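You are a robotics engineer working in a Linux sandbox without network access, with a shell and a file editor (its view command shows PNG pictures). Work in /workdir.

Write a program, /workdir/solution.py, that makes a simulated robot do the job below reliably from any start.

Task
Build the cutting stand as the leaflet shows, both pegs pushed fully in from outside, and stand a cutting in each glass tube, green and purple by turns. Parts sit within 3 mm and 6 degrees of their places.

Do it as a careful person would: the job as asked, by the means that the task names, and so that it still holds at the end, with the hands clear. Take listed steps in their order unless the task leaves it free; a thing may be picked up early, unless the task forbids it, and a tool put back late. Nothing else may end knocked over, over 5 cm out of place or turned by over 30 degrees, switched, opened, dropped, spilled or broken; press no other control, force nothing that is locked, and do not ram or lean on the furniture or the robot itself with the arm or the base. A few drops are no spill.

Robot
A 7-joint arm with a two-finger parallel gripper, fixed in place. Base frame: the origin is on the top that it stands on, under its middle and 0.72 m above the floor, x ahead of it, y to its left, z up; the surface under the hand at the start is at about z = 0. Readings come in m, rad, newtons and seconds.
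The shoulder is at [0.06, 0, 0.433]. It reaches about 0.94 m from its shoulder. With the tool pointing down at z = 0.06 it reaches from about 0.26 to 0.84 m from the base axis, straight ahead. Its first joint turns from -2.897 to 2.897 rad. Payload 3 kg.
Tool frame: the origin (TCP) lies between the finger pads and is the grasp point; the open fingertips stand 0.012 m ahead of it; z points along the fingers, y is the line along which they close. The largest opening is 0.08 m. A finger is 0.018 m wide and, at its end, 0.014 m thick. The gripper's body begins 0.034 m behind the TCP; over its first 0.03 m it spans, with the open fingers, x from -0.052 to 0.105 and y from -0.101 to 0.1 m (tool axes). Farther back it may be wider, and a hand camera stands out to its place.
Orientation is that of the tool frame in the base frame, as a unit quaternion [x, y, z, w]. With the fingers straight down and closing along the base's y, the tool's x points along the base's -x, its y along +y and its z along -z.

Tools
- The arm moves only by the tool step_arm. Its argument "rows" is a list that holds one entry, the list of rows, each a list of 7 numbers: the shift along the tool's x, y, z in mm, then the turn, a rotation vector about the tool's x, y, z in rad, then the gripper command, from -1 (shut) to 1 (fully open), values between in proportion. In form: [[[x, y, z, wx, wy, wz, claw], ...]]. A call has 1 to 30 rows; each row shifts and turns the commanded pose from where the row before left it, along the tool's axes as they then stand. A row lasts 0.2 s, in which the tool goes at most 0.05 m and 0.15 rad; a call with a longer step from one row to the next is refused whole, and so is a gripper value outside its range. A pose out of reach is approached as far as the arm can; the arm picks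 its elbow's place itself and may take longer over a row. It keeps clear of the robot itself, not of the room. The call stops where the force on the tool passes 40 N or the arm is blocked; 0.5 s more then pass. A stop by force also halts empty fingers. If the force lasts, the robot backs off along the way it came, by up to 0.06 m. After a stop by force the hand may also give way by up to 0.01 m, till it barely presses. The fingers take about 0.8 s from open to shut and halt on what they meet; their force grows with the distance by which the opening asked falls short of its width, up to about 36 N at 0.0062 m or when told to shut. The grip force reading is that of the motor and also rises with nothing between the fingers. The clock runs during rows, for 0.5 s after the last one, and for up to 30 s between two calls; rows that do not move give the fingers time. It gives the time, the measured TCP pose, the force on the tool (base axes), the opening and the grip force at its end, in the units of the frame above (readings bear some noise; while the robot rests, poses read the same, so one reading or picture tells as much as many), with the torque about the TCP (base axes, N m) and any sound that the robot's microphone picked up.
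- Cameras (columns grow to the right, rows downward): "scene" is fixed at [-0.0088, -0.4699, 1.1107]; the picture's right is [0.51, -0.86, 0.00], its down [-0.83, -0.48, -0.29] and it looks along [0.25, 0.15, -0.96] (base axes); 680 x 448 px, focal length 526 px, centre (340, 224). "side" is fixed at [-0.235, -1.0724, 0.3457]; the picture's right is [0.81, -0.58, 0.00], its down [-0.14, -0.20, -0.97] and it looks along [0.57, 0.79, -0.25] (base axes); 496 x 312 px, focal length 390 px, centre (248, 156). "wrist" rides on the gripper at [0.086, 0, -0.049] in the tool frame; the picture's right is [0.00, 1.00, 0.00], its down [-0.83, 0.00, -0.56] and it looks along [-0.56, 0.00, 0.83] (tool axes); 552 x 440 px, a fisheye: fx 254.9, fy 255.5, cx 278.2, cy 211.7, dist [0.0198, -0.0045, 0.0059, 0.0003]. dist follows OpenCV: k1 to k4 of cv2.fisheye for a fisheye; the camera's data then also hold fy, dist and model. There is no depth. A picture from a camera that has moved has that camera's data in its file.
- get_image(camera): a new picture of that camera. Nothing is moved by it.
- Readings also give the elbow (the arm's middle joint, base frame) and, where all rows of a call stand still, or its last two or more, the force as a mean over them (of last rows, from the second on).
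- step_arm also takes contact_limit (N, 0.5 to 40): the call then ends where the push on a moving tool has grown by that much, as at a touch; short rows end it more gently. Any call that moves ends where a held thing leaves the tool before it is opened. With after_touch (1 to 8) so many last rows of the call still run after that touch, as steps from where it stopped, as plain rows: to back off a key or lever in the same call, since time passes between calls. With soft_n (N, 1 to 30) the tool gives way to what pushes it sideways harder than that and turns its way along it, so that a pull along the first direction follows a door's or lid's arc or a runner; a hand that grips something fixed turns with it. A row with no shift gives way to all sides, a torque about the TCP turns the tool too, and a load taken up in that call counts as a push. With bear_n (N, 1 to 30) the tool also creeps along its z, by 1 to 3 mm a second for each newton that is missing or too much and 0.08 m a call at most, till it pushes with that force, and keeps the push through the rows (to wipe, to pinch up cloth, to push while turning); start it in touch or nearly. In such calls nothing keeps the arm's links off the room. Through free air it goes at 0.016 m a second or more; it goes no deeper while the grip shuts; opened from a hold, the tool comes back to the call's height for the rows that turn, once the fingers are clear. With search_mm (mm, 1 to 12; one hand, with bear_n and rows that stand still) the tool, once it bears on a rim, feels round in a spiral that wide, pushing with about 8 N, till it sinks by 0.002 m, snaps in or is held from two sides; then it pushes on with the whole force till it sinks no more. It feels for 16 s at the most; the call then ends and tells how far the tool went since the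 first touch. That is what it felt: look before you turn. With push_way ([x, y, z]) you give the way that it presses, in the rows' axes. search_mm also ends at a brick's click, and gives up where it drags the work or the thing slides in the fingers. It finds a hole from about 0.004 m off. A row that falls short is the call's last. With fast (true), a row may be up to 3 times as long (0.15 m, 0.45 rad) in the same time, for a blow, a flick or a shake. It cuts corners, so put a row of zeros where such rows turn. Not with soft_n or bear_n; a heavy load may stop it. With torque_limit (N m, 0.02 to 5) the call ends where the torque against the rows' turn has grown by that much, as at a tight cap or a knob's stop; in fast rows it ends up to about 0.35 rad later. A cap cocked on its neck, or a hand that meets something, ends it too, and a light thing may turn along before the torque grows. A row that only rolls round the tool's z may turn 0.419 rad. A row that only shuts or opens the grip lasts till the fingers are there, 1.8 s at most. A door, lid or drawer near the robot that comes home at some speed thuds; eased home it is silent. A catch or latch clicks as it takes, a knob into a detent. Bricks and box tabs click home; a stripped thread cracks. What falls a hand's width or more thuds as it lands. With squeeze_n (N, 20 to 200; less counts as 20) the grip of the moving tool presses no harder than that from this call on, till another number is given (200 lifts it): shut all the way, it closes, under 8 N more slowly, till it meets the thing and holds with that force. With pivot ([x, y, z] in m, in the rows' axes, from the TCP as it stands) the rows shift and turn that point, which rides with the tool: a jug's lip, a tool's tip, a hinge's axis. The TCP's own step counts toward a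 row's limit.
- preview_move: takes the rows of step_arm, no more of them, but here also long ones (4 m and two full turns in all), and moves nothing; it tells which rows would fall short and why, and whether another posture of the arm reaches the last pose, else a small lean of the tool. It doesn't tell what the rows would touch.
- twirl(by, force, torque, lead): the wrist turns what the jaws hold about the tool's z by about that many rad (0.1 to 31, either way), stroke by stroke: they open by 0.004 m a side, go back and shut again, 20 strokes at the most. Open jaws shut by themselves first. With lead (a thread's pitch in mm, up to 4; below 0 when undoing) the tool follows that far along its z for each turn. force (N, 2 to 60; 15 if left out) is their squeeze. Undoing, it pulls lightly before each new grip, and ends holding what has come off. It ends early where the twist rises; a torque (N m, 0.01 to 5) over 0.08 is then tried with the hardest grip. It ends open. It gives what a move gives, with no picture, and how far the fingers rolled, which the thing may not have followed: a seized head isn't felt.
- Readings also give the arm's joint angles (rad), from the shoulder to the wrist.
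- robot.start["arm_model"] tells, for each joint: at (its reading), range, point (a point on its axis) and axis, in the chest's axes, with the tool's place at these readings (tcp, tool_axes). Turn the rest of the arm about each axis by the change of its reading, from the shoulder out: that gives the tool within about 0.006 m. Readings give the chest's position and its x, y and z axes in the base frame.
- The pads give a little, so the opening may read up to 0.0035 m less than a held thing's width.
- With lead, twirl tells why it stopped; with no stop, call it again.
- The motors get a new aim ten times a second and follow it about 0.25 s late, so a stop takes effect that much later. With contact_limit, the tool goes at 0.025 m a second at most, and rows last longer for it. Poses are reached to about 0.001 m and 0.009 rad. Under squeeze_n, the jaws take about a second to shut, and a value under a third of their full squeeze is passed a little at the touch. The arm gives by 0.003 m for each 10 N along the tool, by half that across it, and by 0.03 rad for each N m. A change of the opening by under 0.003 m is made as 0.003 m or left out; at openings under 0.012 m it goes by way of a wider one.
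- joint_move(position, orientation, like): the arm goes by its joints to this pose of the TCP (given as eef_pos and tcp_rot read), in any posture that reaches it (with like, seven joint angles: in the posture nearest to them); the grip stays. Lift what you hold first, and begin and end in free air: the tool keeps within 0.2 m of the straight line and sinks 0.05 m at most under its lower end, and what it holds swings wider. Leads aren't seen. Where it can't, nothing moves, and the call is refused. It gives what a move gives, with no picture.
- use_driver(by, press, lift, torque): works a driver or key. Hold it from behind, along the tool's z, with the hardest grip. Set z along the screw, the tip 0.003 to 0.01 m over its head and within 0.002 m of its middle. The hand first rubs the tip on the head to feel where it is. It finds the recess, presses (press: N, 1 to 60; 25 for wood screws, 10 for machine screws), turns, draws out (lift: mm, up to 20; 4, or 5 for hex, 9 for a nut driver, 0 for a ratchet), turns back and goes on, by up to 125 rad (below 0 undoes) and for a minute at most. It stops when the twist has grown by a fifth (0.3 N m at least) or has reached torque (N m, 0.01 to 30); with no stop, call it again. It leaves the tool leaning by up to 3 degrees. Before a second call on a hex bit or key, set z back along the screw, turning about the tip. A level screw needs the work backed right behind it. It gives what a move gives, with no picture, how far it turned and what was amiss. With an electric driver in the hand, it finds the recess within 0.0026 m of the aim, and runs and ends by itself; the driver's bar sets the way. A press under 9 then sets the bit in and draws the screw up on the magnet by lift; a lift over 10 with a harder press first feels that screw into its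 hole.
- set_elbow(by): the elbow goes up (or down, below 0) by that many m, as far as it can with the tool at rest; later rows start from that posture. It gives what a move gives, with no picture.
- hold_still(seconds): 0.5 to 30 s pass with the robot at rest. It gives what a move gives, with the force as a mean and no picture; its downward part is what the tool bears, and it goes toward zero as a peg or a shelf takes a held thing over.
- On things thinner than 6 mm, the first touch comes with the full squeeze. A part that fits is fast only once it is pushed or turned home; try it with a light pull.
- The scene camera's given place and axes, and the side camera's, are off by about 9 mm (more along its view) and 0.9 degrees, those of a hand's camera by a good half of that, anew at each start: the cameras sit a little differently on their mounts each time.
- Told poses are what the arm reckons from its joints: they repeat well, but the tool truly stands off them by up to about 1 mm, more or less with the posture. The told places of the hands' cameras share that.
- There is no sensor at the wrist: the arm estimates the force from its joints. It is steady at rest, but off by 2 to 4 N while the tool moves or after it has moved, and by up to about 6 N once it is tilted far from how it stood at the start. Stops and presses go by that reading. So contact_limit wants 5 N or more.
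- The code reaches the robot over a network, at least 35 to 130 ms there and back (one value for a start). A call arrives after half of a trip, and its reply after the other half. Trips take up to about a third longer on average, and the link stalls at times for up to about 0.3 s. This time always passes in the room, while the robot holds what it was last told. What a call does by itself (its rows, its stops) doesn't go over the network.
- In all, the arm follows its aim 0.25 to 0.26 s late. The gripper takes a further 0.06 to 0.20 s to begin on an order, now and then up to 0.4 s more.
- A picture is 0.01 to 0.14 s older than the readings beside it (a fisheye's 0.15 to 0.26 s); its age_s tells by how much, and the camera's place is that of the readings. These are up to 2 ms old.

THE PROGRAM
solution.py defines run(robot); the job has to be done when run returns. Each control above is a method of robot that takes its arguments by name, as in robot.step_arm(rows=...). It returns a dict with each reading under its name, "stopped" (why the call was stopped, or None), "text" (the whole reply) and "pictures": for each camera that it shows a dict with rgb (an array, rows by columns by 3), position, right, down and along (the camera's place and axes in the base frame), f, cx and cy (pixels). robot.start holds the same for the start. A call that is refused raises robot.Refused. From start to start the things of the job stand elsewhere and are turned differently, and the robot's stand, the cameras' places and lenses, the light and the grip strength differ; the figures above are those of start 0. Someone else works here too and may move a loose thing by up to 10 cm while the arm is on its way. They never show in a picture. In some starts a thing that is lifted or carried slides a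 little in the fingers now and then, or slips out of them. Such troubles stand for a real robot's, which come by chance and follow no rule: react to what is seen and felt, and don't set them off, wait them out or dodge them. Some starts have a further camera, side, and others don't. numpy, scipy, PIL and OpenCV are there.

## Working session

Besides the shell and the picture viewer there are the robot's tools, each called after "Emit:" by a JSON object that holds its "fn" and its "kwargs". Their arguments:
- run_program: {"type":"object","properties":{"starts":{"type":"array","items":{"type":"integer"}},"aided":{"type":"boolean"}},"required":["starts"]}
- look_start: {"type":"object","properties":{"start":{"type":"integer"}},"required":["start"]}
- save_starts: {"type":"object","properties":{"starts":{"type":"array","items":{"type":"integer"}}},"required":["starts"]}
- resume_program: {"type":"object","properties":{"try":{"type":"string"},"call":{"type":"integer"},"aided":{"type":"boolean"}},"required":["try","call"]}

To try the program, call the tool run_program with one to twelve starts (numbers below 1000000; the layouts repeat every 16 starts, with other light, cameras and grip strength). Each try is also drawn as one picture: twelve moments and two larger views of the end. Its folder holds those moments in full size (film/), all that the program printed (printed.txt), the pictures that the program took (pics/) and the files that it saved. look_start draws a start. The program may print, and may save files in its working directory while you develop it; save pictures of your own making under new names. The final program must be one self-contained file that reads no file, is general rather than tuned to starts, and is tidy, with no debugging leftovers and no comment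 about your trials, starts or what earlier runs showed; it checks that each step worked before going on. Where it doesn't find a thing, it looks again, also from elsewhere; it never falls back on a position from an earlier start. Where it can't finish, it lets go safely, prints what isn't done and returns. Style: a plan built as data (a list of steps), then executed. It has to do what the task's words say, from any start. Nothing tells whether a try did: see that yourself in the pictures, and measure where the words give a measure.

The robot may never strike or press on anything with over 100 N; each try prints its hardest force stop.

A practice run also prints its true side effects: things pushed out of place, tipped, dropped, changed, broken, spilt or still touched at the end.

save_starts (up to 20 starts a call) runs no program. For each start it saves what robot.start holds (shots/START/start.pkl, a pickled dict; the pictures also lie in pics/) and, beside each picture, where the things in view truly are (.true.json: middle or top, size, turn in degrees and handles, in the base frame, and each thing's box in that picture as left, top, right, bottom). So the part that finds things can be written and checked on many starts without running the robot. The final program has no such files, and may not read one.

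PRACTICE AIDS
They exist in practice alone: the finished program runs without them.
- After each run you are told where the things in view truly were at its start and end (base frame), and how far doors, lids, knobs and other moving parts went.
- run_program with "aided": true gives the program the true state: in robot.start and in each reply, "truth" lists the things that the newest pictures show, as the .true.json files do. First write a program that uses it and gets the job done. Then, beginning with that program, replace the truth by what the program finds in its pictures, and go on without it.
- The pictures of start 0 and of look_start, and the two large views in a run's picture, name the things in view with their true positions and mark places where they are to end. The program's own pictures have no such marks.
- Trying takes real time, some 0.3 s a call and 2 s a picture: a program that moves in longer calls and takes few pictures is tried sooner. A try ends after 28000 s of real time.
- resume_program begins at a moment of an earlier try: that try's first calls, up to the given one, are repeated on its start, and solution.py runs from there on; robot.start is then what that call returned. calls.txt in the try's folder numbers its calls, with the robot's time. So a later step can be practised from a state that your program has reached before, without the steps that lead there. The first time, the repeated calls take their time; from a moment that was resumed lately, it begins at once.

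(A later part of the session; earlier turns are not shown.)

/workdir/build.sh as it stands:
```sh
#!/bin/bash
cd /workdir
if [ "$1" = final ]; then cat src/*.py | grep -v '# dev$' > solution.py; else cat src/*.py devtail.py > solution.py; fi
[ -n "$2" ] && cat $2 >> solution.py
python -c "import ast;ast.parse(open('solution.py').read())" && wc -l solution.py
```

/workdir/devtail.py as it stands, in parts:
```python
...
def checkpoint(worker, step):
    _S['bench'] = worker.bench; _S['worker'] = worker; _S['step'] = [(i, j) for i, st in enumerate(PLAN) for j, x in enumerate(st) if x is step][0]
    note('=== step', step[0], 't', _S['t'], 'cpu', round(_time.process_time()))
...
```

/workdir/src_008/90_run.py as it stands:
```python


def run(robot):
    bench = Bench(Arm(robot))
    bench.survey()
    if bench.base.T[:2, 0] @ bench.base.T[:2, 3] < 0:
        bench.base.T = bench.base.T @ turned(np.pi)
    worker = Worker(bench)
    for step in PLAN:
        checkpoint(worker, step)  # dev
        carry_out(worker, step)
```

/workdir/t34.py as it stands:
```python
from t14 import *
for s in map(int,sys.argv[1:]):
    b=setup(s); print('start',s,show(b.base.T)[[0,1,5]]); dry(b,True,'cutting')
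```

```bash
cd /workdir && cat src/80_job.py src/90_run.py
```

```text
# ---------------------------------------------------------------- building the stand

# A mouth that a part's tips have to get into, in mm: how far before the part's place it lies, how far before it the
# part is lined up, how far past it the part is then sent, how far past it a tip must get to count as in, and the play
# in the two directions across the way. Where the play is least, the tries are set off along a spiral with this stride.
Gate = collections.namedtuple("Gate", "mouth hover plunge passed play stride tries")
PECKS = [0.6 * np.sqrt(k) * heading(2.4 * k)[:2] for k in [0, *range(20)]]
PEG_TILT = spot(24, 0, 0) @ pose(turn=3 * DEG * EY) @ spot(-24, 0, 0)       # head up, as the end leans under the push
PEG_OUT = 1.2 * MM      # a peg that stands out farther is pressed again


def posed(goal, tips, shifts, lead):
    """The goal, turned and shifted so that its tips are off by these shifts; the leading tip exactly so."""
    points = carry(goal, tips)
    span = points[-1] - points[0]
    turn = np.cross(span, shifts[-1] - shifts[0]) / max(span @ span, 1e-9)
    return pose(points[lead] + shifts[lead], turn) @ pose(-points[lead]) @ goal


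def seat_of(step, kind, base):
    """The poses in which a part fills a step's place, and the way there, in the base frame."""
    if kind == "peg":
        turns = pose(turn=np.outer(np.arange(4) * np.pi / 2, EX))
    else:
        turns = turned(np.arange(0, 360, 15 if kind == "tube" else 180) * DEG)

    def rigid(grip):
        return base @ step.place @ turns, np.zeros(len(turns))

    def dropped(grip):
        """A cutting is let go with the fingers over the tube's rim, and best with its wide leaves across the stand."""
        low = grip.T[2, 3] / MM - fingertip(np.arccos(-grip.T[2, 2]) / DEG)
        ups, yaws = (a.ravel() for a in np.meshgrid(max(TUBE_LENGTH + 2 - low, 0) + np.array([0, 25]),
                                                    np.arange(24) * 15 * DEG - np.arctan2(-grip.T[0, 1], grip.T[1, 1])))
        return base @ step.place @ pose(np.outer(ups * MM, EZ), np.outer(yaws, EZ)), ups / 40 + 1.5 * np.sin(yaws) ** 2

    return Seat(dropped if kind == "cutting" else rigid, list(np.array(step.way) * MM @ base[:3, :3].T))


@functools.lru_cache(None)
def pushes():
    """Poses of the shut hand, in a peg's axes, in which a fingertip lies against its head."""
    found, fingers = [], np.array(list(itertools.product((-9.5, 9.5), (-14, 14), [12]))) * MM
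    for yaw, tilt, roll in itertools.product(range(0, 360, 90), range(-15, 61, 15), steps(45, 15)):
        T = pose(turn=-tilt * DEG * EY) @ frame((0, 0, 0), -EZ, heading(yaw * DEG))
        corners = carry(T, fingers)
        T = moved(T, np.array([-16 + 10 * min(tilt * DEG, 0), 0, -3.5 * (tilt <= 0)]) * MM - corners[np.argmax(corners[:, 0])] * [1, 0, 1])
        found.append(Grip(pose(turn=roll * DEG * EX) @ T, 0.0, 0.0, 0.0))
    return found


class Builder(Handler):
    """The actions that the plan is made of."""

    def __init__(self, bench):
        super().__init__(bench)
        self.origins = {}       # where the things that may be slid aside stood at first
        self.fumbles = 0        # how often the part in the hand has failed to go in

    def survey(self, step):
        self.bench.survey()

    def make_room(self, step):
        """Slides the base or the tray a little away from the robot if it stands too near for the hand to work there."""
        self.tidy_up()
        body = getattr(self.bench, step.part)
        if body not in self.origins:
            self.origins[body] = self.bench.levelled(body)
        for _ in range(2):
            slide = Planner(self.bench, body).elbow_room(self.origins[body], step.place)
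            if slide:
                self.drag(body, slide)
                self.tidy_up()

    def occupant(self, step):
        """The part that has been put at a step's place, if any."""
        return next((part for part, home in self.homes.items()
                     if part.name == step.part and np.linalg.norm((home - step.place)[:3, 3]) < 0.015), None)

    def misses(self, goal):
        """How far the held part's tips are from where they'd be at a goal, in the base's axes."""
        tips = np.array(TIPS[self.part.kind]) * MM
        return carry(inv(self.stand) @ self.part.at(), tips) - carry(goal, tips)

    def tool_for(self, goal):
        """The tool's pose that has the held part at a goal in the base's axes."""
        return self.base.T @ goal @ inv(self.part.T)

    def line_up_at(self, goal, lead, axis, tolerances):
        """Brings the held part to a goal in free air, till the picture shows its leading tip there."""
        tip, axes = np.array(TIPS[self.part.kind][lead]) * MM, self.base.T[:3, :3]
        for _ in range(3):
            self.arm.land(self.tool_for(goal), carry(self.part.T, tip), axes @ axis, tolerances @ axes.T)
            self.measure()
            note("  before", self.misses(goal).ravel() / MM)  # dev
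            if np.linalg.norm(tolerances @ self.misses(goal)[lead]) < 1.6:
                break

    def feed(self, goal, axis, gate, aside):
        """Gets the held part's tips through a gate, one after the other. aside keeps where each of them went in."""
        tips = np.array(TIPS[self.part.kind]) * MM
        across = np.array([v for v in np.eye(3) if abs(v @ axis) < 0.5])
        tolerances = across / (0.55 * MM * np.array(gate.play))[:, None]
        strides = np.equal(gate.play, min(gate.play)) * gate.stride * MM
        stroke, centres = (gate.hover + gate.plunge) * MM, aside.copy()
        pecks, waiting = [iter(PECKS[:gate.tries]) for _ in tips], np.ones(len(tips), bool)
        while waiting.any():
            lead = np.argmin(np.linalg.norm(carry(self.part.T, tips), axis=1) + ~waiting)
            peck = next(pecks[lead], None)
            if peck is None:
                raise Trouble(f"the {self.part.name} doesn't go in")
            aside[lead] = centres[lead] + strides * peck @ across
            heights = (gate.mouth + gate.hover) * MM + stroke * np.where(waiting, np.arange(len(tips)) != lead, -1)
            before = posed(goal, tips, aside + np.outer(heights, axis), lead)
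            note("  gate", gate.mouth, "tip", lead, aside[lead] / MM)  # dev
            self.line_up_at(before, lead, axis, tolerances)
            self.glide([moved(self.arm.aim, -stroke * self.base.T[:3, :3] @ axis)], 7)
            self.measure()
            note("  inside", self.misses(moved(goal, gate.mouth * MM * axis)).ravel() / MM)  # dev
            waiting = self.misses(goal) @ axis > (gate.mouth - gate.passed) * MM

    def send_home(self, goal, axis, gates):
        """Feeds the held part through the gates, and on to its goal as far as it goes without force."""
        tips = np.array(TIPS[self.part.kind]) * MM
        aside = np.zeros_like(tips)
        for gate in gates:
            self.feed(goal, axis, gate, aside)
        if self.part.kind == "cutting":
            sunk = self.glide([moved(self.arm.aim, -(self.misses(goal)[0] @ axis) * EZ)], 7)
            if not sunk and self.misses(goal)[0] @ axis > 0.02:
                raise Trouble("the cutting doesn't go down its tube")
        for _ in range(3 * (self.part.kind not in ("peg", "cutting"))):
            if (self.misses(goal) @ axis).max() < 1.5 * MM:
                break
            self.arm.aim = blend(self.arm.aim, self.arm.T, 0.4)
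            self.glide([self.tool_for(posed(goal, tips, aside, 0))], 7)
            self.measure()
            note("  home", self.misses(goal).ravel() / MM)  # dev

    def install(self, step):
        """Puts a part in its place, unless one sits there already."""
        self.tidy_up()
        if self.occupant(step):
            self.inspect(self.occupant(step), step)
            return
        if self.part and self.fumbles > (self.part.kind not in ("peg", "cutting")):
            self.park()
        self.fumbles *= self.part is not None
        kind = next(part.kind for part in self.bench.parts if part.name == step.part)
        if self.base not in self.bench.bodies and not self.bench.search(self.base):
            raise Trouble("the stand is nowhere to be seen")
        put = self.bring(step.part, seat_of(step, kind, self.base.T))
        part, goal, way = self.part, inv(self.base.T) @ put.goal, np.array(step.way) * MM
        self.bench.go(put.q)
        self.find_stand()
        self.fumbles += 1
        self.way_out = [self.tool_for(moved(goal, shift)) for shift in way[::-1]]
        self.glide(self.way_out[::-1], 10)
        axis = unit(way[-1])
        raised = (goal - step.place)[:3, 3] @ axis / MM
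        tilt = step.place @ PEG_TILT @ inv(step.place) if kind == "peg" else np.eye(4)
        self.send_home(tilt @ goal, axis, [gate._replace(mouth=gate.mouth - raised) for gate in step.gates])
        self.release(put.retreat, self.base)
        self.homes[part] = moved(goal, -raised * MM * axis)
        self.leave()
        self.inspect(part, step)

    def sight(self, part, axis):
        """Measures a part on the stand, which may stand out along an axis; gives its match."""
        home, bench, views = self.homes[part], self.bench, []
        for _ in range(3):
            if views or part.kind in ("peg", "cutting"):
                bench.go(bench.vantage(bench.outline(part), 0.2, views, steep=0.3))
            self.find_stand()
            views.append(self.view)
            if part.kind == "cutting":
                part.T, changes = home, twirls(range(0, 50, 5))
                part.T = home @ changes[likeness(part, changes, views).argmax()]
                match = fit_cutting(part, views, bench.bodies, spread([4, 4, 6], [4, 4, 30]))
            else:
                part.T, outs = home, inv(home) @ pose(np.outer(np.arange(25) * MM, axis)) @ home
                match, _ = track(part, home, PLAY[part.kind], outs, views, bench.bodies)
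            note("  sight", part.name, match, show(inv(home) @ part.T))  # dev
            if match.share > 0.55 and match.count >= 10 and len(views) > (part.kind == "cutting"):
                return
        raise self.lose(part, "doesn't show on the stand")

    def inspect(self, part, step):
        """Makes sure that a part sits in its place."""
        axis = unit(step.way[-1])
        self.sight(part, axis)
        tips = np.array(TIPS[part.kind]) * MM
        off = carry(part.T, tips) - carry(self.homes[part], tips)
        if part.kind == "peg":
            self.press(part, step)
        elif part.kind == "cutting":
            mouth = carry(part.T, (TUBE_LENGTH - 3) * MM * EZ) - step.place[:3, 3]
            if np.linalg.norm(mouth[:2]) > (TUBE_RADIUS + 2) * MM or off[0] @ axis > 0.04:
                raise self.lose(part, "isn't in its tube")
        elif np.linalg.norm(off, axis=1).max() > 2.2 * MM:
            del self.homes[part]
            raise Trouble(f"the {part.name} doesn't sit right")

    def press(self, peg, step):
        """Pushes a peg fully in with a fingertip. A head that hangs before the rail's end is lifted on the way."""
        axis = unit(step.way[-1])
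        for beyond in (6, 8, 10, None):
            out = (peg.T - step.place)[:3, 3] @ axis
            note("  peg out", out / MM)  # dev
            if out < PEG_OUT:
                return
            start = [(out + 0.008) * axis + height * EZ for height in (0.035, 0)]
            seat = Seat(lambda grip: ([self.base.T @ step.place], [0.0]), list(start @ self.base.T[:3, :3].T))
            push, put = Planner(self.bench, peg).best_put(pushes(), seat)
            if put is None or beyond is None:
                break
            self.come(put.q, 0.0)
            self.find_stand()
            up = (out > 0.011) * 0.003 * EZ
            shifts = start + [(out - 0.003) * axis, (out - 0.004) * axis + up, up - beyond * MM * axis]
            tools = [self.base.T @ moved(step.place, shift) @ push.T for shift in shifts]
            self.way_out = tools[1::-1]
            self.glide(tools, 10)
            self.leave()
            self.sight(peg, axis)
        raise Trouble("the peg doesn't go fully in")


# ---------------------------------------------------------------- the plan

# A step: what it's called, its action, the part, the part's place in the base's axes, the way there as shifts in mm,
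# and the gates on that way.
Step = collections.namedtuple("Step", "text action part place way gates", defaults=[None] * 4)


def snug(mouth, play):
    """The gate of a wooden joint."""
    return Gate(mouth, 3.5, 5, 2.5, play, min(play), 20)


LOCK_RAIL = [Step("peg fully in its end", Builder.install, "peg", spot(side * 123.9, 0, PEG_HEIGHT, 90 + 90 * side),
                  [(side * 34, 0, 35), (side * 34, 0, 0)],
                  [Gate(24, 4, 12, 3.5, (0.9, 0.9), 1.5, 7), Gate(14, 3, 16, 4, (0.9, 0.9), 0.9, 5)])
             for side in (1, -1)]
STAND_CUTTINGS = [Step(f"{colour} cutting in tube {tube + 1}", Builder.install, f"{colour} cutting",
                       spot(-HOLES[tube], 0, 4 - CUP_DEPTH), [(0, 0, 135)], [Gate(TUBE_LENGTH - 4, 12, 20, 10, (4, 4), 5, 6)])
                  for tube, colour in enumerate(("green", "purple", "green", "purple", "green"))]

# The stages in their order; within a stage, a step that fails is tried again after the others.
PLAN = [
    [Step("survey of the table", Builder.survey)],
    [Step("room round the base", Builder.make_room, "base", [(-170, 0), (0, 0), (170, 0)])],
    [Step("end in the base", Builder.install, "end", spot(x, 0, 0), [(0, 0, 50)], [snug(TENON, (0.6, 0.6))])
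     for x in (END_AT, -END_AT)],
    [Step("room round the tray", Builder.make_room, "tray", [(-112, -92), (-67, -92), (-40, 0), (40, 0), (-40, 87), (40, 87)])],
    [Step("lower rail on the ends", Builder.install, "lower rail", spot(0, 0, LOW_SEAT + 5), [(0, 0, 105)],
          [snug(END_TOP - LOW_SEAT, (0.55, 3)), snug(TOP_SEAT - LOW_SEAT, (2, 0.45))])],
    [Step("top rail on the ends", Builder.install, "top rail", spot(0, 0, TOP_SEAT + 5), [(0, 0, 63)],
          [snug(END_TOP - TOP_SEAT, (0.55, 1.5))])],
    LOCK_RAIL,
    [Step(f"tube {tube + 1} in the stand", Builder.install, "tube", spot(-x, 0, -CUP_DEPTH), [(0, 0, 135)],
          [Gate(seat + 5, 11, 8, 4, (1.2, 1.2), 2, 14) for seat in (TOP_SEAT, LOW_SEAT)])
     for tube, x in enumerate(HOLES)],
    STAND_CUTTINGS,
    LOCK_RAIL + STAND_CUTTINGS,
]
TRIES = 5


def work_through(stage, builder):
    """Carries out the steps of a stage; gives those that failed for good."""
    queue, failed = collections.deque((step, 1) for step in stage), []
    while queue:
        step, tries = queue.popleft()
        checkpoint(builder, step)  # dev
        try:
            step.action(builder, step)
        except builder.arm.mishaps as trouble:
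            isinstance(trouble, Trouble) or print(_tb.format_exc())  # dev
            print(f"{step.text}: {trouble}")
            if tries < TRIES:
                queue.append((step, tries + 1))
            else:
                failed.append(step)
    return failed


def run(robot):
    builder = Builder(Bench(Arm(robot)))
    for index, stage in enumerate(PLAN):
        failed = work_through(stage, builder)
        if failed:
            builder.let_go()
            undone = failed + [step for later in PLAN[index + 1:-1] for step in later]
            print("Not done: " + "; ".join(step.text for step in undone))
            break
    else:
        print("The stand is built, with a cutting in each tube.")
```

```bash
cd /workdir && cat devtail.py lg.sh mkres.py restore.py; (time python t34.py 1) 2>&1 | tail -30
```

```text
# dev recorder
import pickle as _pickle, time as _time, traceback as _tb
np.set_printoptions(precision=2, suppress=True, linewidth=200)
_S = {'n': 0, 'bench': None, 't': 0}
import builtins as _bi
def _log(*a):
    with open('log.txt', 'a') as f: _bi.print(*a, file=f)
_OUT = []
def print(*a):
    _log('!!', *a); _OUT.append(' '.join(map(str, a)))
def show(T): return np.concatenate([T[:3, 3] * 1000, Rotation.from_matrix(T[:3, :3]).as_euler('xyz', degrees=True)]).round(2)
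def _state(bench):
    every = list(dict.fromkeys(bench.bodies + bench.parts)); w = _S.get('worker')
    return dict(known=[b in bench.bodies for b in every], homes=[(every.index(b), T) for b, T in w.homes.items()], opening=bench.arm.opening,
                grip=None if w.grip is None else tuple(w.grip), anchor=w.anchor, way_out=w.way_out, step=_S.get('step'), aim=bench.arm.aim,
                bodies=[(b.name, b.kind, b.colour, b.at().copy(), b.T.copy(), b.parent.name if b.parent else None) for b in every],
                mounts={k: m.T.copy() for k, m in bench.arm.mounts.items()}, tool=bench.arm.T.copy())
def note(*a):
    _log(f'[{_S["n"]}]', *a)
    if _S['bench'] is not None:
        with open('notes.pkl', 'ab') as f: _pickle.dump((_S['n'], str(a[0]), _state(_S['bench'])), f)
def checkpoint(worker, step):
    _S['bench'] = worker.bench; _S['worker'] = worker; _S['step'] = [(i, j) for i, st in enumerate(PLAN) for j, x in enumerate(st) if x is step][0]
    note('=== step', step[0], 't', _S['t'], 'cpu', round(_time.process_time()))
class _Rec:
    def __init__(s, r):
        s.r, s.start, s.Refused, s.f = r, r.start, r.Refused, open('rec.pkl', 'wb')
        _pickle.dump(('start', {}, dict(r.start)), s.f)
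    def __getattr__(s, name):
        def call(**kw):
            _S['n'] += 1
            try:
                out = getattr(s.r, name)(**kw)
            except s.Refused as e:
                _pickle.dump((name, kw, str(e)), s.f); s.f.flush(); _log(f'  [{_S["n"]}] REFUSED {name}: {e}'); raise
            _pickle.dump((name, kw, dict(out)), s.f); s.f.flush()
            _S['t'] = out.get('time_s', _S['t'])
            if name != 'get_image' and out.get('stopped'): _log(f'  [{_S["n"]}] STOP {out["stopped"].replace("stopped in ", "").replace(": the force on the tool changed by as much as was asked; the commanded pose now lies on the row" + chr(39) + "s line, as far along as the tool got", " touch")} F={out.get("force")}')
            if name != 'get_image' and 'sound' in out.get('text', ''): _log(f'  [{_S["n"]}]', [l for l in out['text'].split('\n') if 'sound' in l])
            return out
        return call
_run = run
def run(robot):
    t = _time.time()
    try:
        _run(_Rec(robot))
    except Exception:
        print(_tb.format_exc())
    _bi.print(len(_OUT), 'messages; last:', ' | '.join(x[-400:] if 'Traceback' in x else x[:90] for x in _OUT[-2:]), 'real', round(_time.time() - t))
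#!/bin/bash
# lg.sh run from to : compact log
f=$(ls -d /workdir/runs/$1*|head -1); f=$( [ -f $f/log.txt ] && echo $f/log.txt || echo $f/printed.txt )
sed -E 's/t=[0-9.]+ step_arm stopped: stopped in (row [0-9]+): the force on the tool changed.*got/STOP \1/; s/Match\(share=([0-9]\.[0-9]{1,2})[0-9]*, count=([0-9]+)\)/\1 \2/; s/ +/ /g; s/\[ /[/g; s/ \]/]/g' $f | awk -v a=${2:-0} -v b=${3:-99999} '{ if (match($0,/^ ?\[[0-9]+\]/)) { n=substr($0,RSTART,RLENGTH); gsub(/[^0-9]/,"",n); n+=0 } if (n>=a && n<=b) print }'
"""python mkres.py run n extra.py : dev build that restores the bench as noted at call n, then runs go(worker) of extra.py"""
import sys,pickle,base64,subprocess,glob
run,n,extra=sys.argv[1],int(sys.argv[2]),sys.argv[3]
f=open(sorted(glob.glob(f'/workdir/runs/{run}*/notes.pkl'))[0],'rb'); N=[]
while True:
    try: N.append(pickle.load(f))
    except Exception: break
st=[x for x in N if x[0]<=n][-1]
print('state from note',st[0],st[1])
code=f'''
import base64 as _b64
_STATE=_pickle.loads(_b64.b64decode({base64.b64encode(pickle.dumps(st[2]))!r}))
'''+open('/workdir/restore.py').read()+open(extra).read()
open('/tmp/extra_res.py','w').write(code)
subprocess.run(['/workdir/build.sh','dev','/tmp/extra_res.py'])
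def restore(robot):
    r = robot.hold_still(seconds=0.5)
    robot.start = dict(r); robot.start['pictures'] = {c: robot.get_image(camera=c)['pictures'][c] for c in ('wrist', 'scene')}
    arm = Arm(robot); bench = Bench(arm); w = Builder(bench)
    for k, T in _STATE['mounts'].items(): arm.mounts[k].T = T
    pool = [bench.board, bench.tray, bench.base, bench.leaflet, bench.counter] + bench.parts + bench.bodies
    by = {'hand': arm.hand, 'board': bench.board, 'tray': bench.tray, 'base': bench.base, None: None}
    every = []; bench.bodies = []
    for (name, kind, col, W, T, par), known in zip(_STATE['bodies'], _STATE['known']):
        c = [b for b in pool if b.name == name]
        if c: b = c[0]; pool.remove(b)
        else: b = Body(name, cutting_shape(), kind=kind, colour=col); bench.parts.append(b)
        b.T, b.parent = T, by[par]; every.append(b)
        if known: bench.bodies.append(b)
        if par == 'hand': w.part = b
    arm.opening = _STATE['opening']; w.anchor = _STATE['anchor']; w.way_out = _STATE['way_out']
    if _STATE['grip']: w.grip = Grip(*_STATE['grip'])
    for k, T in _STATE['homes']: w.homes[every[k]] = T
    _S['bench'] = bench; _S['worker'] = w
    return w
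def carry_on(w, stages=99):
    i, j = _STATE['step']
    for stage in ([PLAN[i][j:]] + PLAN[i + 1:])[:stages]:
        if work_through(stage, w): print('FAILED'); break
def go(w): carry_on(w)
def _run(robot):
    go(restore(robot))
def truths(robot, cams=('wrist', 'scene')):
    out = {}
    for c in cams:
        for t in robot.get_image(camera=c).get('truth', []):
            out[(t['name'], tuple(t['centre']))] = t
    return list(out.values())
start 1 [555.63  71.86  50.33]
   room round the tray [-37.01 -19.86  24.  ] [  0.  -90.2  25.  180.    0.    0. ] 0.3 0.3

real	0m3.504s
user	0m3.502s
sys	0m0.159s
```

```bash
cd /workdir && cat src/20_vision.py src/25_plants.py
```

```text
# ---------------------------------------------------------------- pictures

CAMERA = pose([0.086, 0, -0.0489]) @ pose(turn=-34.22 * DEG * EY) @ pose(turn=90 * DEG * EZ)


class Mount:
    """How a camera truly sits, as against what is told of it."""

    def __init__(self):
        self.T = np.eye(4)


class View:
    """One picture, with its camera's pose and lens, and the pose and opening of the hand when it was taken."""

    def __init__(self, picture, mount, tool, opening):
        self.rgb = np.asarray(picture["rgb"])[..., :3].astype(np.float32)
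        self.told = frame(picture["position"], picture["along"], np.asarray(picture["right"], float))
        self.mount, self.tool = mount, tool
        self.focal = np.array([picture["f"], picture.get("fy", picture["f"])], float)
        self.centre = np.array([picture["cx"], picture["cy"]], float)
        self.dist = picture["dist"] if picture.get("model") == "fisheye" else None
        self.size = np.array(self.rgb.shape[1::-1])
        on_hand = gap(self.told, tool @ CAMERA)[0] < 0.02
        self.hand = Body("hand", hand_shape(opening, camera=not on_hand))
        if on_hand:
            self.tool = tool.copy()
            self.tool[:3, :3] = self.told[:3, :3] @ CAMERA[:3, :3].T
            self.told = self.tool @ CAMERA

    def imagined(self, tool):
        """The hand camera's view from another pose of the tool, without a picture."""
        view = copy.copy(self)
        view.tool, view.told = tool, tool @ CAMERA
        return view

    @property
    def T(self):
        return self.told @ self.mount.T

    @property
    def eye(self):
        return self.T[:3, 3]

    def _bend(self, angle):
        return np.polyval(list(self.dist[::-1]) + [1], np.minimum(angle, 1.3) ** 2)

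    def project(self, points):
        T = self.T
        c = (points - T[:3, 3]) @ T[:3, :3]
        if self.dist is None:
            return self.centre + self.focal * c[..., :2] / np.maximum(c[..., 2:], 1e-6)
        off = np.maximum(np.hypot(c[..., :1], c[..., 1:2]), 1e-9)
        angle = np.arctan2(off, c[..., 2:])
        return self.centre + self.focal * c[..., :2] * (angle * self._bend(angle) / off)

    def rays(self, pixels):
        """Directions in the base frame."""
        p = (np.asarray(pixels, float) - self.centre) / self.focal
        if self.dist is None:
            return unit(np.concatenate([p, np.ones_like(p[..., :1])], -1)) @ self.T[:3, :3].T
        off = np.maximum(np.linalg.norm(p, axis=-1, keepdims=True), 1e-9)
        angle = off
        for _ in range(6):
            angle = off / self._bend(angle)
        return np.concatenate([p * np.sin(angle) / off, np.cos(angle)], -1) @ self.T[:3, :3].T

    def on_level(self, pixels, height):
        rays = self.rays(pixels)
        return self.eye + rays * ((height - self.eye[2]) / np.minimum(rays[..., 2:], -1e-3))

    def inside(self, pixels, border=4):
        ok = ((pixels > border) & (pixels < self.size - 1 - border)).all(-1)
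        if self.dist is not None:
            ok &= np.linalg.norm(pixels - self.centre, axis=-1) < self.size[0] / 2 - 6 - border
        return ok

    def shows(self, points, bodies):
        """Which points are in the picture and not behind the hand or one of these bodies."""
        seen = self.inside(self.project(points))
        for body in [self.hand] + [b for b in bodies if b.shape.opaque]:
            if seen.any():
                back = inv(body.at(self.tool))
                seen[seen] = ~body.shape.hides(carry(back, self.eye), carry(back, points[seen]))
        return seen

    def edges(self, body, bodies):
        """The pieces of a body's edges that should show among these bodies, in the base frame."""
        T = body.at(self.tool)
        points, outward = body.shape.edges(carry(inv(T), self.eye))
        probes = carry(T, points[:, ::2] + 0.4 * MM * outward[:, None])
        points = carry(T, points)[self.shows(probes.reshape(-1, 3), bodies).reshape(-1, 3).all(1)]
        pixels = self.project(points[:, ::2])
        overgrown = sample(foliage(self), pixels).max(1, initial=0) > 0.6
        return points[(np.linalg.norm(pixels[:, 2] - pixels[:, 0], axis=-1) > 1.2) & ~overgrown]


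def sample(image, pixels):
    flat = pixels.reshape(-1, 2).astype(np.float32)
    padded = np.resize(flat, (len(flat) // 1024 + 1, 1024, 2))
    values = cv2.remap(image, padded, None, cv2.INTER_LINEAR, borderMode=cv2.BORDER_REPLICATE)
    return values.reshape((-1,) + image.shape[2:])[:len(flat)].reshape(pixels.shape[:-1] + image.shape[2:])


def edge_map(rgb, blur):
    """Edges as doubled-angle vectors of a length up to one, whichever side is the brighter."""
    smooth = cv2.GaussianBlur(rgb, (0, 0), 0.7)
    gx, gy = (cv2.Sobel(smooth, cv2.CV_32F, dx, 1 - dx, scale=1 / 8) for dx in (1, 0))
    xx, yy, xy = (gx * gx).sum(-1), (gy * gy).sum(-1), (gx * gy).sum(-1)
    faint = 1.5 + 0.035 * cv2.GaussianBlur(smooth.mean(-1), (0, 0), 3)
    power = np.maximum(xx + yy, 0.8 * cv2.dilate(xx + yy, np.ones((3, 3), np.uint8)))
    return cv2.GaussianBlur(np.dstack([xx - yy, 2 * xy]) / (power + faint ** 2)[..., None], (0, 0), blur)


def doubled(tangent):
    """The doubled-angle vector of the normal to this direction."""
    t = unit(tangent)
    return np.stack([t[..., 1] ** 2 - t[..., 0] ** 2, -2 * t[..., 0] * t[..., 1]], -1)


def thinned(items, most):
    return items[np.linspace(0, len(items) - 1, min(most, len(items))).astype(int)]


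def sweep(body, changes, views, bodies):
    """How well a body and its riders match the edges in the views after each of these small changes of its pose."""
    total, count = np.zeros(len(changes)), 0
    for view in views:
        pieces = thinned(np.concatenate([view.edges(b, bodies) for b in bodies if body in b.chain()]), 120)
        if not len(pieces):
            continue
        ends, T = view.project(pieces[:, [0, -1]]), body.at(view.tool)
        moves = T @ changes @ inv(T)
        pixels = view.project(pieces[:, 2] @ moves[:, :3, :3].transpose(0, 2, 1) + moves[:, None, :3, 3])
        match = (sample(edge_map(view.rgb, 1.5), pixels) * doubled(ends[:, 1] - ends[:, 0])).sum(-1)
        total += (match * view.inside(pixels)).sum(1)
        count += len(pieces)
    return total / max(count, 1)


def scan(members, rests, centre, reach, yaws, views, cell, count=4):
    """The likeliest poses of a group of bodies, the first of which carries the rest, anywhere near a centre.

    rests are the ways in which it may lie, each tried at these yaws and at every cell within reach.
    """
    root, kept = members[0], members[0].T
    middle = np.array([centre[0], centre[1], 0.0])
    size, pad = int(reach / cell), int(0.27 / cell) if len(members) > 1 else int(1.3 * root.shape.radius() / cell) + 2
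    across = np.arange(-size - pad, size + pad + 1) * cell
    ground = middle + np.stack(np.broadcast_arrays(across[None, :], across[:, None], 0.0), -1)

    @functools.lru_cache(None)
    def field(view, level):
        pixels = view.project(ground + level * 2 * cell * EZ)
        return cv2.split(edge_map(sample(view.rgb, pixels), 0.7) * view.inside(pixels, 6)[..., None])

    @functools.lru_cache(None)
    def outline(view, rest, sector):
        root.put(pose(middle, sector * 30 * DEG * EZ) @ rests[rest])
        pieces = np.concatenate([view.edges(member, members) for member in members])
        return carry(inv(root.at()), thinned(pieces, 130)[:, ::2])

    found = []
    for rest, yaw in itertools.product(range(len(rests)), yaws):
        T, total, used = pose(middle, yaw * EZ) @ rests[rest], np.zeros((2 * size + 1,) * 2, np.float32), 0
        for view in views:
            pieces = carry(T, outline(view, rest, round(yaw / (30 * DEG))))
            levels = np.round(pieces[:, 1, 2] / (2 * cell))
            sight = pieces - view.eye
            flat = view.eye + sight * ((levels[:, None] * 2 * cell - view.eye[2]) / sight[..., 2])[..., None]
            corners = np.round((flat[:, 1, :2] - middle[:2]) / cell).astype(int).clip(-pad, pad) + pad
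            for level, (x, y), normal in zip(levels, corners, doubled(flat[:, 2, :2] - flat[:, 0, :2])):
                for plane, share in zip(field(view, int(level)), normal):
                    cv2.scaleAdd(plane[y:y + 2 * size + 1, x:x + 2 * size + 1], share, total, total)
            used += len(pieces)
        for _ in range(count):
            _, best, _, (x, y) = cv2.minMaxLoc(total)
            found.append((best / (used + 10), moved(T, [(x - size) * cell, (y - size) * cell, 0])))
            cv2.circle(total, (x, y), int(0.015 / cell), -1.0, -1)
    root.T, best = kept, []
    for score, T in sorted(found, key=lambda entry: -entry[0]):
        if len(best) < count and all(gap(T, other)[0] > 0.012 or gap(T, other)[1] > 0.5 for _, other in best):
            best.append((score, T))
    return best


def find_edges(view, points, reach):
    """Looks across each piece of edge; gives its normal, and the offsets and strengths of the best steps."""
    pixels = view.project(points)
    normal = unit(np.gradient(pixels, axis=1))[..., ::-1] * [-1, 1]
    offsets = np.arange(-reach - 1.5, reach + 1.6, 0.5)
    profile = sample(view.rgb, pixels[:, :, None] + offsets[:, None] * normal[:, :, None]).mean(1)
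    profile = (profile[:, :-2] + 2 * profile[:, 1:-1] + profile[:, 2:]) / 4
    slope = np.linalg.norm(profile[:, 2:] - profile[:, :-2], axis=-1)
    slope /= 1.5 + 0.035 * profile.mean((1, 2))[:, None]
    left, middle, right = slope[:, :-2], slope[:, 1:-1], slope[:, 2:]
    peak = np.where((middle > left) & (middle >= right), middle, 0)
    where = offsets[3:-3] + 0.25 * (left - right) / np.minimum(left - 2 * middle + right, -1e-6)
    best = np.argsort(-peak, 1)[:, :3]
    peak, where = np.take_along_axis(peak, best, 1), np.take_along_axis(where, best, 1)
    strength = peak ** 2 / (1 + peak ** 2) * np.sqrt(peak / np.maximum(peak[:, :1], 1e-6))
    return normal[:, 2], np.where(peak > 0, where, 0), strength


def crowded(view, points):
    """Pieces that lie so close beside another that the two blur into one."""
    pixels = view.project(points[:, ::2])
    along, length = unit(pixels[:, 2] - pixels[:, 0]), np.linalg.norm(pixels[:, 2] - pixels[:, 0], axis=-1)
    apart = pixels[None, :, 1] - pixels[:, None, 1]
    across = np.abs(apart[..., 0] * along[:, None, 1] - apart[..., 1] * along[:, None, 0])
    beside = np.abs((apart * along[:, None]).sum(-1)) < 0.7 * length[:, None]
    return (beside & (np.abs(along @ along.T) > 0.9) & (across > 0.6) & (across < 2.8)).any(1)


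def spread(shift, turn):
    """Six numbers from shifts in mm and turns in degrees, each one number or three."""
    return np.concatenate([np.broadcast_to(shift, 3) * MM, np.broadcast_to(turn, 3) * DEG])


Match = collections.namedtuple("Match", "share count")


def fit(views, free, bodies, reach=(6, 3, 2)):
    """Moves bodies, with those that ride on them, till their edges lie on the edges in the views.

    free lists (body or mount, expected T, spread), the spread as six numbers in its own axes. Gives for each body
    that was moved the share of its pieces of edge that were found, and how many of them should show.
    """
    things = [thing for thing, _, _ in free]
    shown = [body for body in bodies if any(link in things for link in body.chain())]
    stiffness = np.concatenate([wide ** -2.0 for _, _, wide in free])
    found = {body: Match(0.0, 0) for body in shown}
    for width in reach:
        rows = []
        for view, (owner, body) in itertools.product(views, enumerate(shown)):
            points = view.edges(body, bodies)
            if not len(points):
                continue
            normal, where, strength = find_edges(view, points, width)
            middle = points[:, 2]
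            pull = ((view.project(middle[:, None] + 1e-5 * np.eye(3)) - view.project(middle)[:, None])
                    * normal[:, None]).sum(-1) / 1e-5
            J = np.zeros((len(points), len(things), 6))
            for index, thing in enumerate(things):
                if thing is view.mount or thing in body.chain():
                    T, sign = (view.T, -1) if thing is view.mount else (thing.at(view.tool), 1)
                    own = sign * pull @ T[:3, :3]
                    J[:, index] = np.hstack([own, np.cross(carry(inv(T), middle), own)])
            trust = np.where(crowded(view, points), 0.15, 1.0)
            rows.append((J.reshape(len(points), -1), where, strength, trust, np.full(len(points), owner)))
        if not rows:
            break
        J, offsets, strengths, trust, owners = (np.concatenate(column) for column in zip(*rows))
        astray = np.concatenate([twist(inv(expected) @ thing.T) for thing, expected, _ in free])
        change = np.zeros(len(stiffness))
        for scale in np.geomspace(max(width / 2, 0.6), max(width / 6, 0.5), 6):
            vote = strengths / (1 + ((offsets - (J @ change)[:, None]) / scale) ** 2) ** 2
            weight = trust * vote.max(1) / max(scale, 0.7) ** 2
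            aim = np.take_along_axis(offsets, vote.argmax(1)[:, None], 1)[:, 0]
            change = np.linalg.solve((J.T * weight) @ J + np.diag(stiffness), J.T @ (weight * aim) - stiffness * astray)
        for thing, (shift, turn) in zip(things, change.reshape(-1, 2, 3)):
            thing.T = thing.T @ pose(shift, turn)
        hit = (strengths * (np.abs(offsets - (J @ change)[:, None]) < 1.0)).max(1)
        for owner, body in enumerate(shown):
            mine = trust * (owners == owner)
            found[body] = Match(float(mine @ hit / max(mine.sum(), 1)), int(mine.sum()))
    return found


def pooled(found):
    count = sum(match.count for match in found.values())
    return Match(sum(match.share * match.count for match in found.values()) / max(count, 1), count)


def mixes(shifts, turns):
    """Every mix of shifts (mm) along the three axes and turns (degrees) about them, the small ones first."""
    x = np.array(list(itertools.product(*map(np.atleast_1d, shifts + turns))), float)
    x = x[np.argsort(((x / np.maximum(np.abs(x).max(0), 1e-9)) ** 2).sum(1), kind="stable")]
    return pose(x[:, :3] * MM, x[:, 3:] * DEG)


def track(body, expected, wide, jumps, views, bodies, riders=(), doubt=0.1):
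    """Measures a body that is either near its expected pose or has made one of these jumps from there.

    riders are further entries for fit; a jump has to match better by doubt. Gives the match, and whether it has jumped.
    """
    things = [body] + [thing for thing, _, _ in riders]
    before = [thing.T for thing in things]
    jump = jumps[np.argmax(sweep(body, jumps, views, bodies) * np.linspace(1, 0.85, len(jumps)))]
    trials = []
    for change, least, handicap in ((np.eye(4), 0, 0), (jump, spread(1, 0.6), doubt)):
        for thing, T in zip(things, [before[0] @ change] + before[1:]):
            thing.T = T
        match = pooled(fit(views, [(body, expected @ change, np.maximum(wide, least)), *riders], bodies, (4, 3, 2, 2)))
        trials.append((match.share * match.count / (match.count + 3) - handicap, match, [thing.T for thing in things]))
    jumped = trials[1][0] > trials[0][0]
    _, match, poses = trials[int(jumped)]
    for thing, T in zip(things, poses):
        thing.T = T
    return match, jumped


# ---------------------------------------------------------------- cuttings in pictures

LEAVES = np.array([(0, 8, 134), (0, 14, 137), (0, 20, 139), (0, 26, 139), (0, 30, 139), (5, 14, 137), (-5, 14, 137),
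                   (3, 22, 139), (-3, 22, 139), (6, -2, 146), (11, -3.5, 149), (0, 6, 153), (0, 0, 142), (0, 0, 150)]) * MM
LEAVES = np.concatenate([LEAVES, LEAVES * [-1, -1, 1]])
SPINE = np.outer(np.arange(1.5, 128, 4), EZ) * MM
BARE = np.array([(0, 0, -7), (0, 0, -4), (0, 0, -1.5), (0, 0, 166)]) * MM     # just past its two ends
HALO = Shape().solid([-6, -6, -4], [6, 6, 130]).solid([-15, -37, 125], [15, 37, 147]).solid([-19, -16, 140], [19, 16, 163])
PRINTED_PLANTS = Shape().solid([25, -1, 22], [178, 1, 70])
MIDDLE = pose(STEM_LENGTH / 2 * MM * EZ)
OTHER = {"green": "purple", "purple": "green"}


def broad(image, size):
    """The image without its bright features narrower than this."""
    return cv2.morphologyEx(image, cv2.MORPH_OPEN, cv2.getStructuringElement(cv2.MORPH_ELLIPSE, (size | 1, size | 1)))


@functools.lru_cache(32)
def tint(view, colour):
    """How green or how purple each pixel is, from 0 to 1."""
    red, green, blue = cv2.split(cv2.GaussianBlur(view.rgb, (0, 0), 0.6) + 8)
    sign, most = (1, 0.12) if colour == "green" else (-1, 0.05)
    lead = sign * (3 * green - 1.5 * (red + blue)) / (red + green + blue)
    return np.clip((lead - broad(cv2.medianBlur(lead, 5), 15).clip(-0.06, most) - 0.07) / 0.2, 0, 1)


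@functools.lru_cache(16)
def foliage(view):
    """How much each pixel is covered by a plant, from 0 to 1."""
    return cv2.dilate(np.maximum(tint(view, "green"), tint(view, "purple")), np.ones((3, 3), np.uint8))


def tinted(view, colour, points, bodies):
    """Which points show in this colour, and which show at all: plants of the other colour hide them too."""
    pixels = view.project(points)
    hit = sample(cv2.dilate(tint(view, colour), np.ones((3, 3), np.uint8)), pixels) > 0.4
    shown = view.shows(points, bodies) & (hit | (sample(tint(view, OTHER[colour]), pixels) < 0.3))
    return hit & shown, shown


def likeness(cutting, changes, views):
    """How much the views show of a cutting after each of these changes of its pose, summed over its points."""
    total = np.zeros(len(changes))
    for view in views:
        poses, image = cutting.at(view.tool) @ changes, tint(view, cutting.colour)
        spine, leaves, bare = (points @ poses[:, :3, :3].transpose(0, 2, 1) + poses[:, None, :3, 3]
                               for points in (SPINE, LEAVES, BARE))
        side = STEM_RADIUS * MM * unit(np.cross(poses[:, None, :3, 2], spine - view.eye))
        marks = [(leaves, 0.8), (bare, -0.7)] + [(spine + k * side, weight) for k, weight in
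                                                 ((-2.1, -0.25), (-0.45, 0.5), (0.45, 0.5), (2.1, -0.25))]
        for points, weight in marks:
            pixels = view.project(points)
            total += weight * (sample(image, pixels) * view.inside(pixels, 0)).sum(1)
    return total


def twirls(shifts):
    """Changes of a cutting's pose: each roll about its stem, with each of these shifts along it, in mm."""
    return mixes([0, 0, list(shifts)], [0, 0, steps(80, 20)])


def cutting_match(cutting, views, bodies):
    points = np.concatenate([SPINE, LEAVES[::2]])
    hits, shown = np.sum([tinted(v, cutting.colour, carry(cutting.at(v.tool), points), bodies) for v in views], (0, 2))
    return Match(hits / max(shown, 1), int(shown))


def fit_cutting(cutting, views, bodies, wide, about=MIDDLE):
    """Moves a cutting to where the views show it; wide tells how far off it may be, in the axes of about."""
    draw = np.random.default_rng(0)
    mean, scatter = np.zeros(6), np.diag(wide)
    for _ in range(14):
        tries = mean + draw.normal(size=(140, 6)) @ scatter.T
        changes = about @ pose(tries[:, :3], tries[:, 3:]) @ inv(about)
        best = tries[np.argsort(0.15 * ((tries / wide) ** 2).sum(1) - likeness(cutting, changes, views))[:20]]
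        scatter = np.linalg.cholesky(0.7 * (best - mean).T @ (best - mean) / len(best) + 0.3 * scatter @ scatter.T)
        mean = best.mean(0)
    cutting.T = cutting.T @ about @ pose(mean[:3], mean[3:]) @ inv(about)
    return cutting_match(cutting, views, bodies)


def stem_shows(cutting, views, bodies, least):
    """Whether a cutting's stem shows in its colour in each view where it should, and in so many at least."""
    hits, shown = np.array([np.sum(tinted(v, cutting.colour, carry(cutting.at(v.tool), SPINE), bodies), 1) for v in views]).T
    return (shown >= 8).sum() >= least and (hits >= 0.65 * shown)[shown >= 8].all()


def stem_points(colour, views, bodies, centre, reach):
    """Points within reach of a centre where the views agree on a thin thing of this colour, and which views do."""
    points, stems = [], []
    page = inv(next(body for body in bodies if body.name == "leaflet").T)
    for view in views:
        distance, image = np.linalg.norm(centre - view.eye), tint(view, colour)
        thin = image - broad(image, int(3 + 3 * STEM_RADIUS * MM * view.focal[0] / max(distance - 0.08, 0.06)))
        pixels = np.argwhere(thin > 0.2)[:, ::-1]
        printed = PRINTED_PLANTS.hides(carry(page, view.eye), carry(page, view.eye + 2 * view.rays(pixels)))
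        thin[tuple(pixels[printed].T[::-1])] = 0
        stems.append(cv2.dilate(thin, np.ones((2, 2), np.uint8)))
        pixels = np.argwhere(thin > 0.45)[:, ::-1]
        pixels = thinned(pixels[view.inside(pixels)], 2500)
        along = np.arange(max(distance - reach, 0.05), distance + reach, 0.003)
        cloud = (view.eye + view.rays(pixels)[:, None] * along[:, None]).reshape(-1, 3)
        points.append(cloud[(np.abs(cloud[:, 2] - 0.09) < 0.092) & (np.linalg.norm(cloud - centre, axis=1) < reach)])
    points = np.unique(np.round(np.concatenate(points) / 0.002), axis=0) * 0.002
    hits = np.array([sample(thin, view.project(points)) > 0.35 for view, thin in zip(views, stems)])
    points, hits = points[hits.sum(0) >= 2], hits[:, hits.sum(0) >= 2]
    coloured, shown = np.stack([tinted(view, colour, points, bodies) for view in views], 1)
    likely = ((hits & shown).sum(0) >= 2) & (coloured.sum(0) >= 0.74 * shown.sum(0))
    return points[likely], (hits & shown)[:, likely].T


def stem_through(points, votes):
    """A pose whose z axis runs along the best straight row among the points, with its origin in the row's middle."""
    a, b = points[np.random.default_rng(len(points)).choice(len(points), (2, 6000), p=votes ** 3 / sum(votes ** 3))]
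    apart = np.abs(np.linalg.norm(b - a, axis=1) - 0.085) < 0.055
    points, votes = thinned(points, 3000), thinned(votes, 3000)
    most, best = 24, None
    for start, end in zip(a[apart][:700], b[apart]):
        offsets = points - (start + end) / 2
        along = offsets @ unit(end - start)
        near = ((offsets ** 2).sum(1) - along ** 2 < 0.0025 ** 2) & (np.abs(along) < 0.1)
        filled = np.zeros(41)
        np.maximum.at(filled, np.round(along[near] / 0.005).astype(int) + 20, votes[near])
        if filled.sum() > most:
            most, best = filled.sum(), points[near]
    if best is None:
        return None
    axes = np.linalg.svd(best - best.mean(0), full_matrices=False)[2]
    return frame(best.mean(0) + axes[0] * np.percentile((best - best.mean(0)) @ axes[0], [0, 100]).mean(), axes[0], axes[1])


def find_cuttings(colour, views, bodies, centre, reach, likely=()):
    """The cuttings of a colour that the views show near a centre; likely are poses to try first."""
    (points, hits), found, likely = stem_points(colour, views, bodies, centre, reach), [], list(likely)
    slides = np.concatenate([pose(turn=flip * np.pi * EX) @ inv(MIDDLE) @ twirls(range(-52, 53, 4)) for flip in (0, 1)])
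    for _ in range(len(likely) + 8):
        if likely:
            line, ways = likely.pop(0), [twirls([0])]
        else:
            line = stem_through(points, hits.sum(1)) if len(points) > 10 else None
            ways = [slides, twirls(range(-16, 17, 2))]
            if line is None:
                break
        cutting = Body(f"{colour} cutting", cutting_shape(), line, kind="cutting", colour=colour)
        for changes in ways:
            cutting.T = cutting.T @ changes[likeness(cutting, changes, views).argmax()]
            match = fit_cutting(cutting, views, bodies, spread([1.2, 1.2, 2], [1.5, 1.5, 10]))
        own = np.linalg.norm(carry(inv(cutting.T), points)[:, :2], axis=1) < 0.003
        distinct = own.sum() > 20 or len(ways) == 1 and stem_shows(cutting, views, bodies, 3)
        if match.share > 0.78 and match.count > 20 * len(views) and distinct:
            found.append(cutting)
            back = inv(cutting.T)
            for index, view in enumerate(views):
                hits[:, index] &= ~HALO.hides(carry(back, view.eye), carry(back, 3 * points - 2 * view.eye))
        left = (hits.sum(1) >= 2) & (np.linalg.norm(carry(inv(line), points)[:, :2], axis=1) > 0.004)
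        points, hits = points[left], hits[left]
    return found
```

```bash
cd /workdir && python - <<'E'
s=open('devtail.py').read()
s=s.replace("def checkpoint(worker, step):\n","_CAP = 9\ndef checkpoint(worker, step):\n    if len(_OUT) > _CAP: raise RuntimeError('cap')\n")
open('devtail.py','w').write(s)
E
./build.sh
```

```text
2529 solution.py
```

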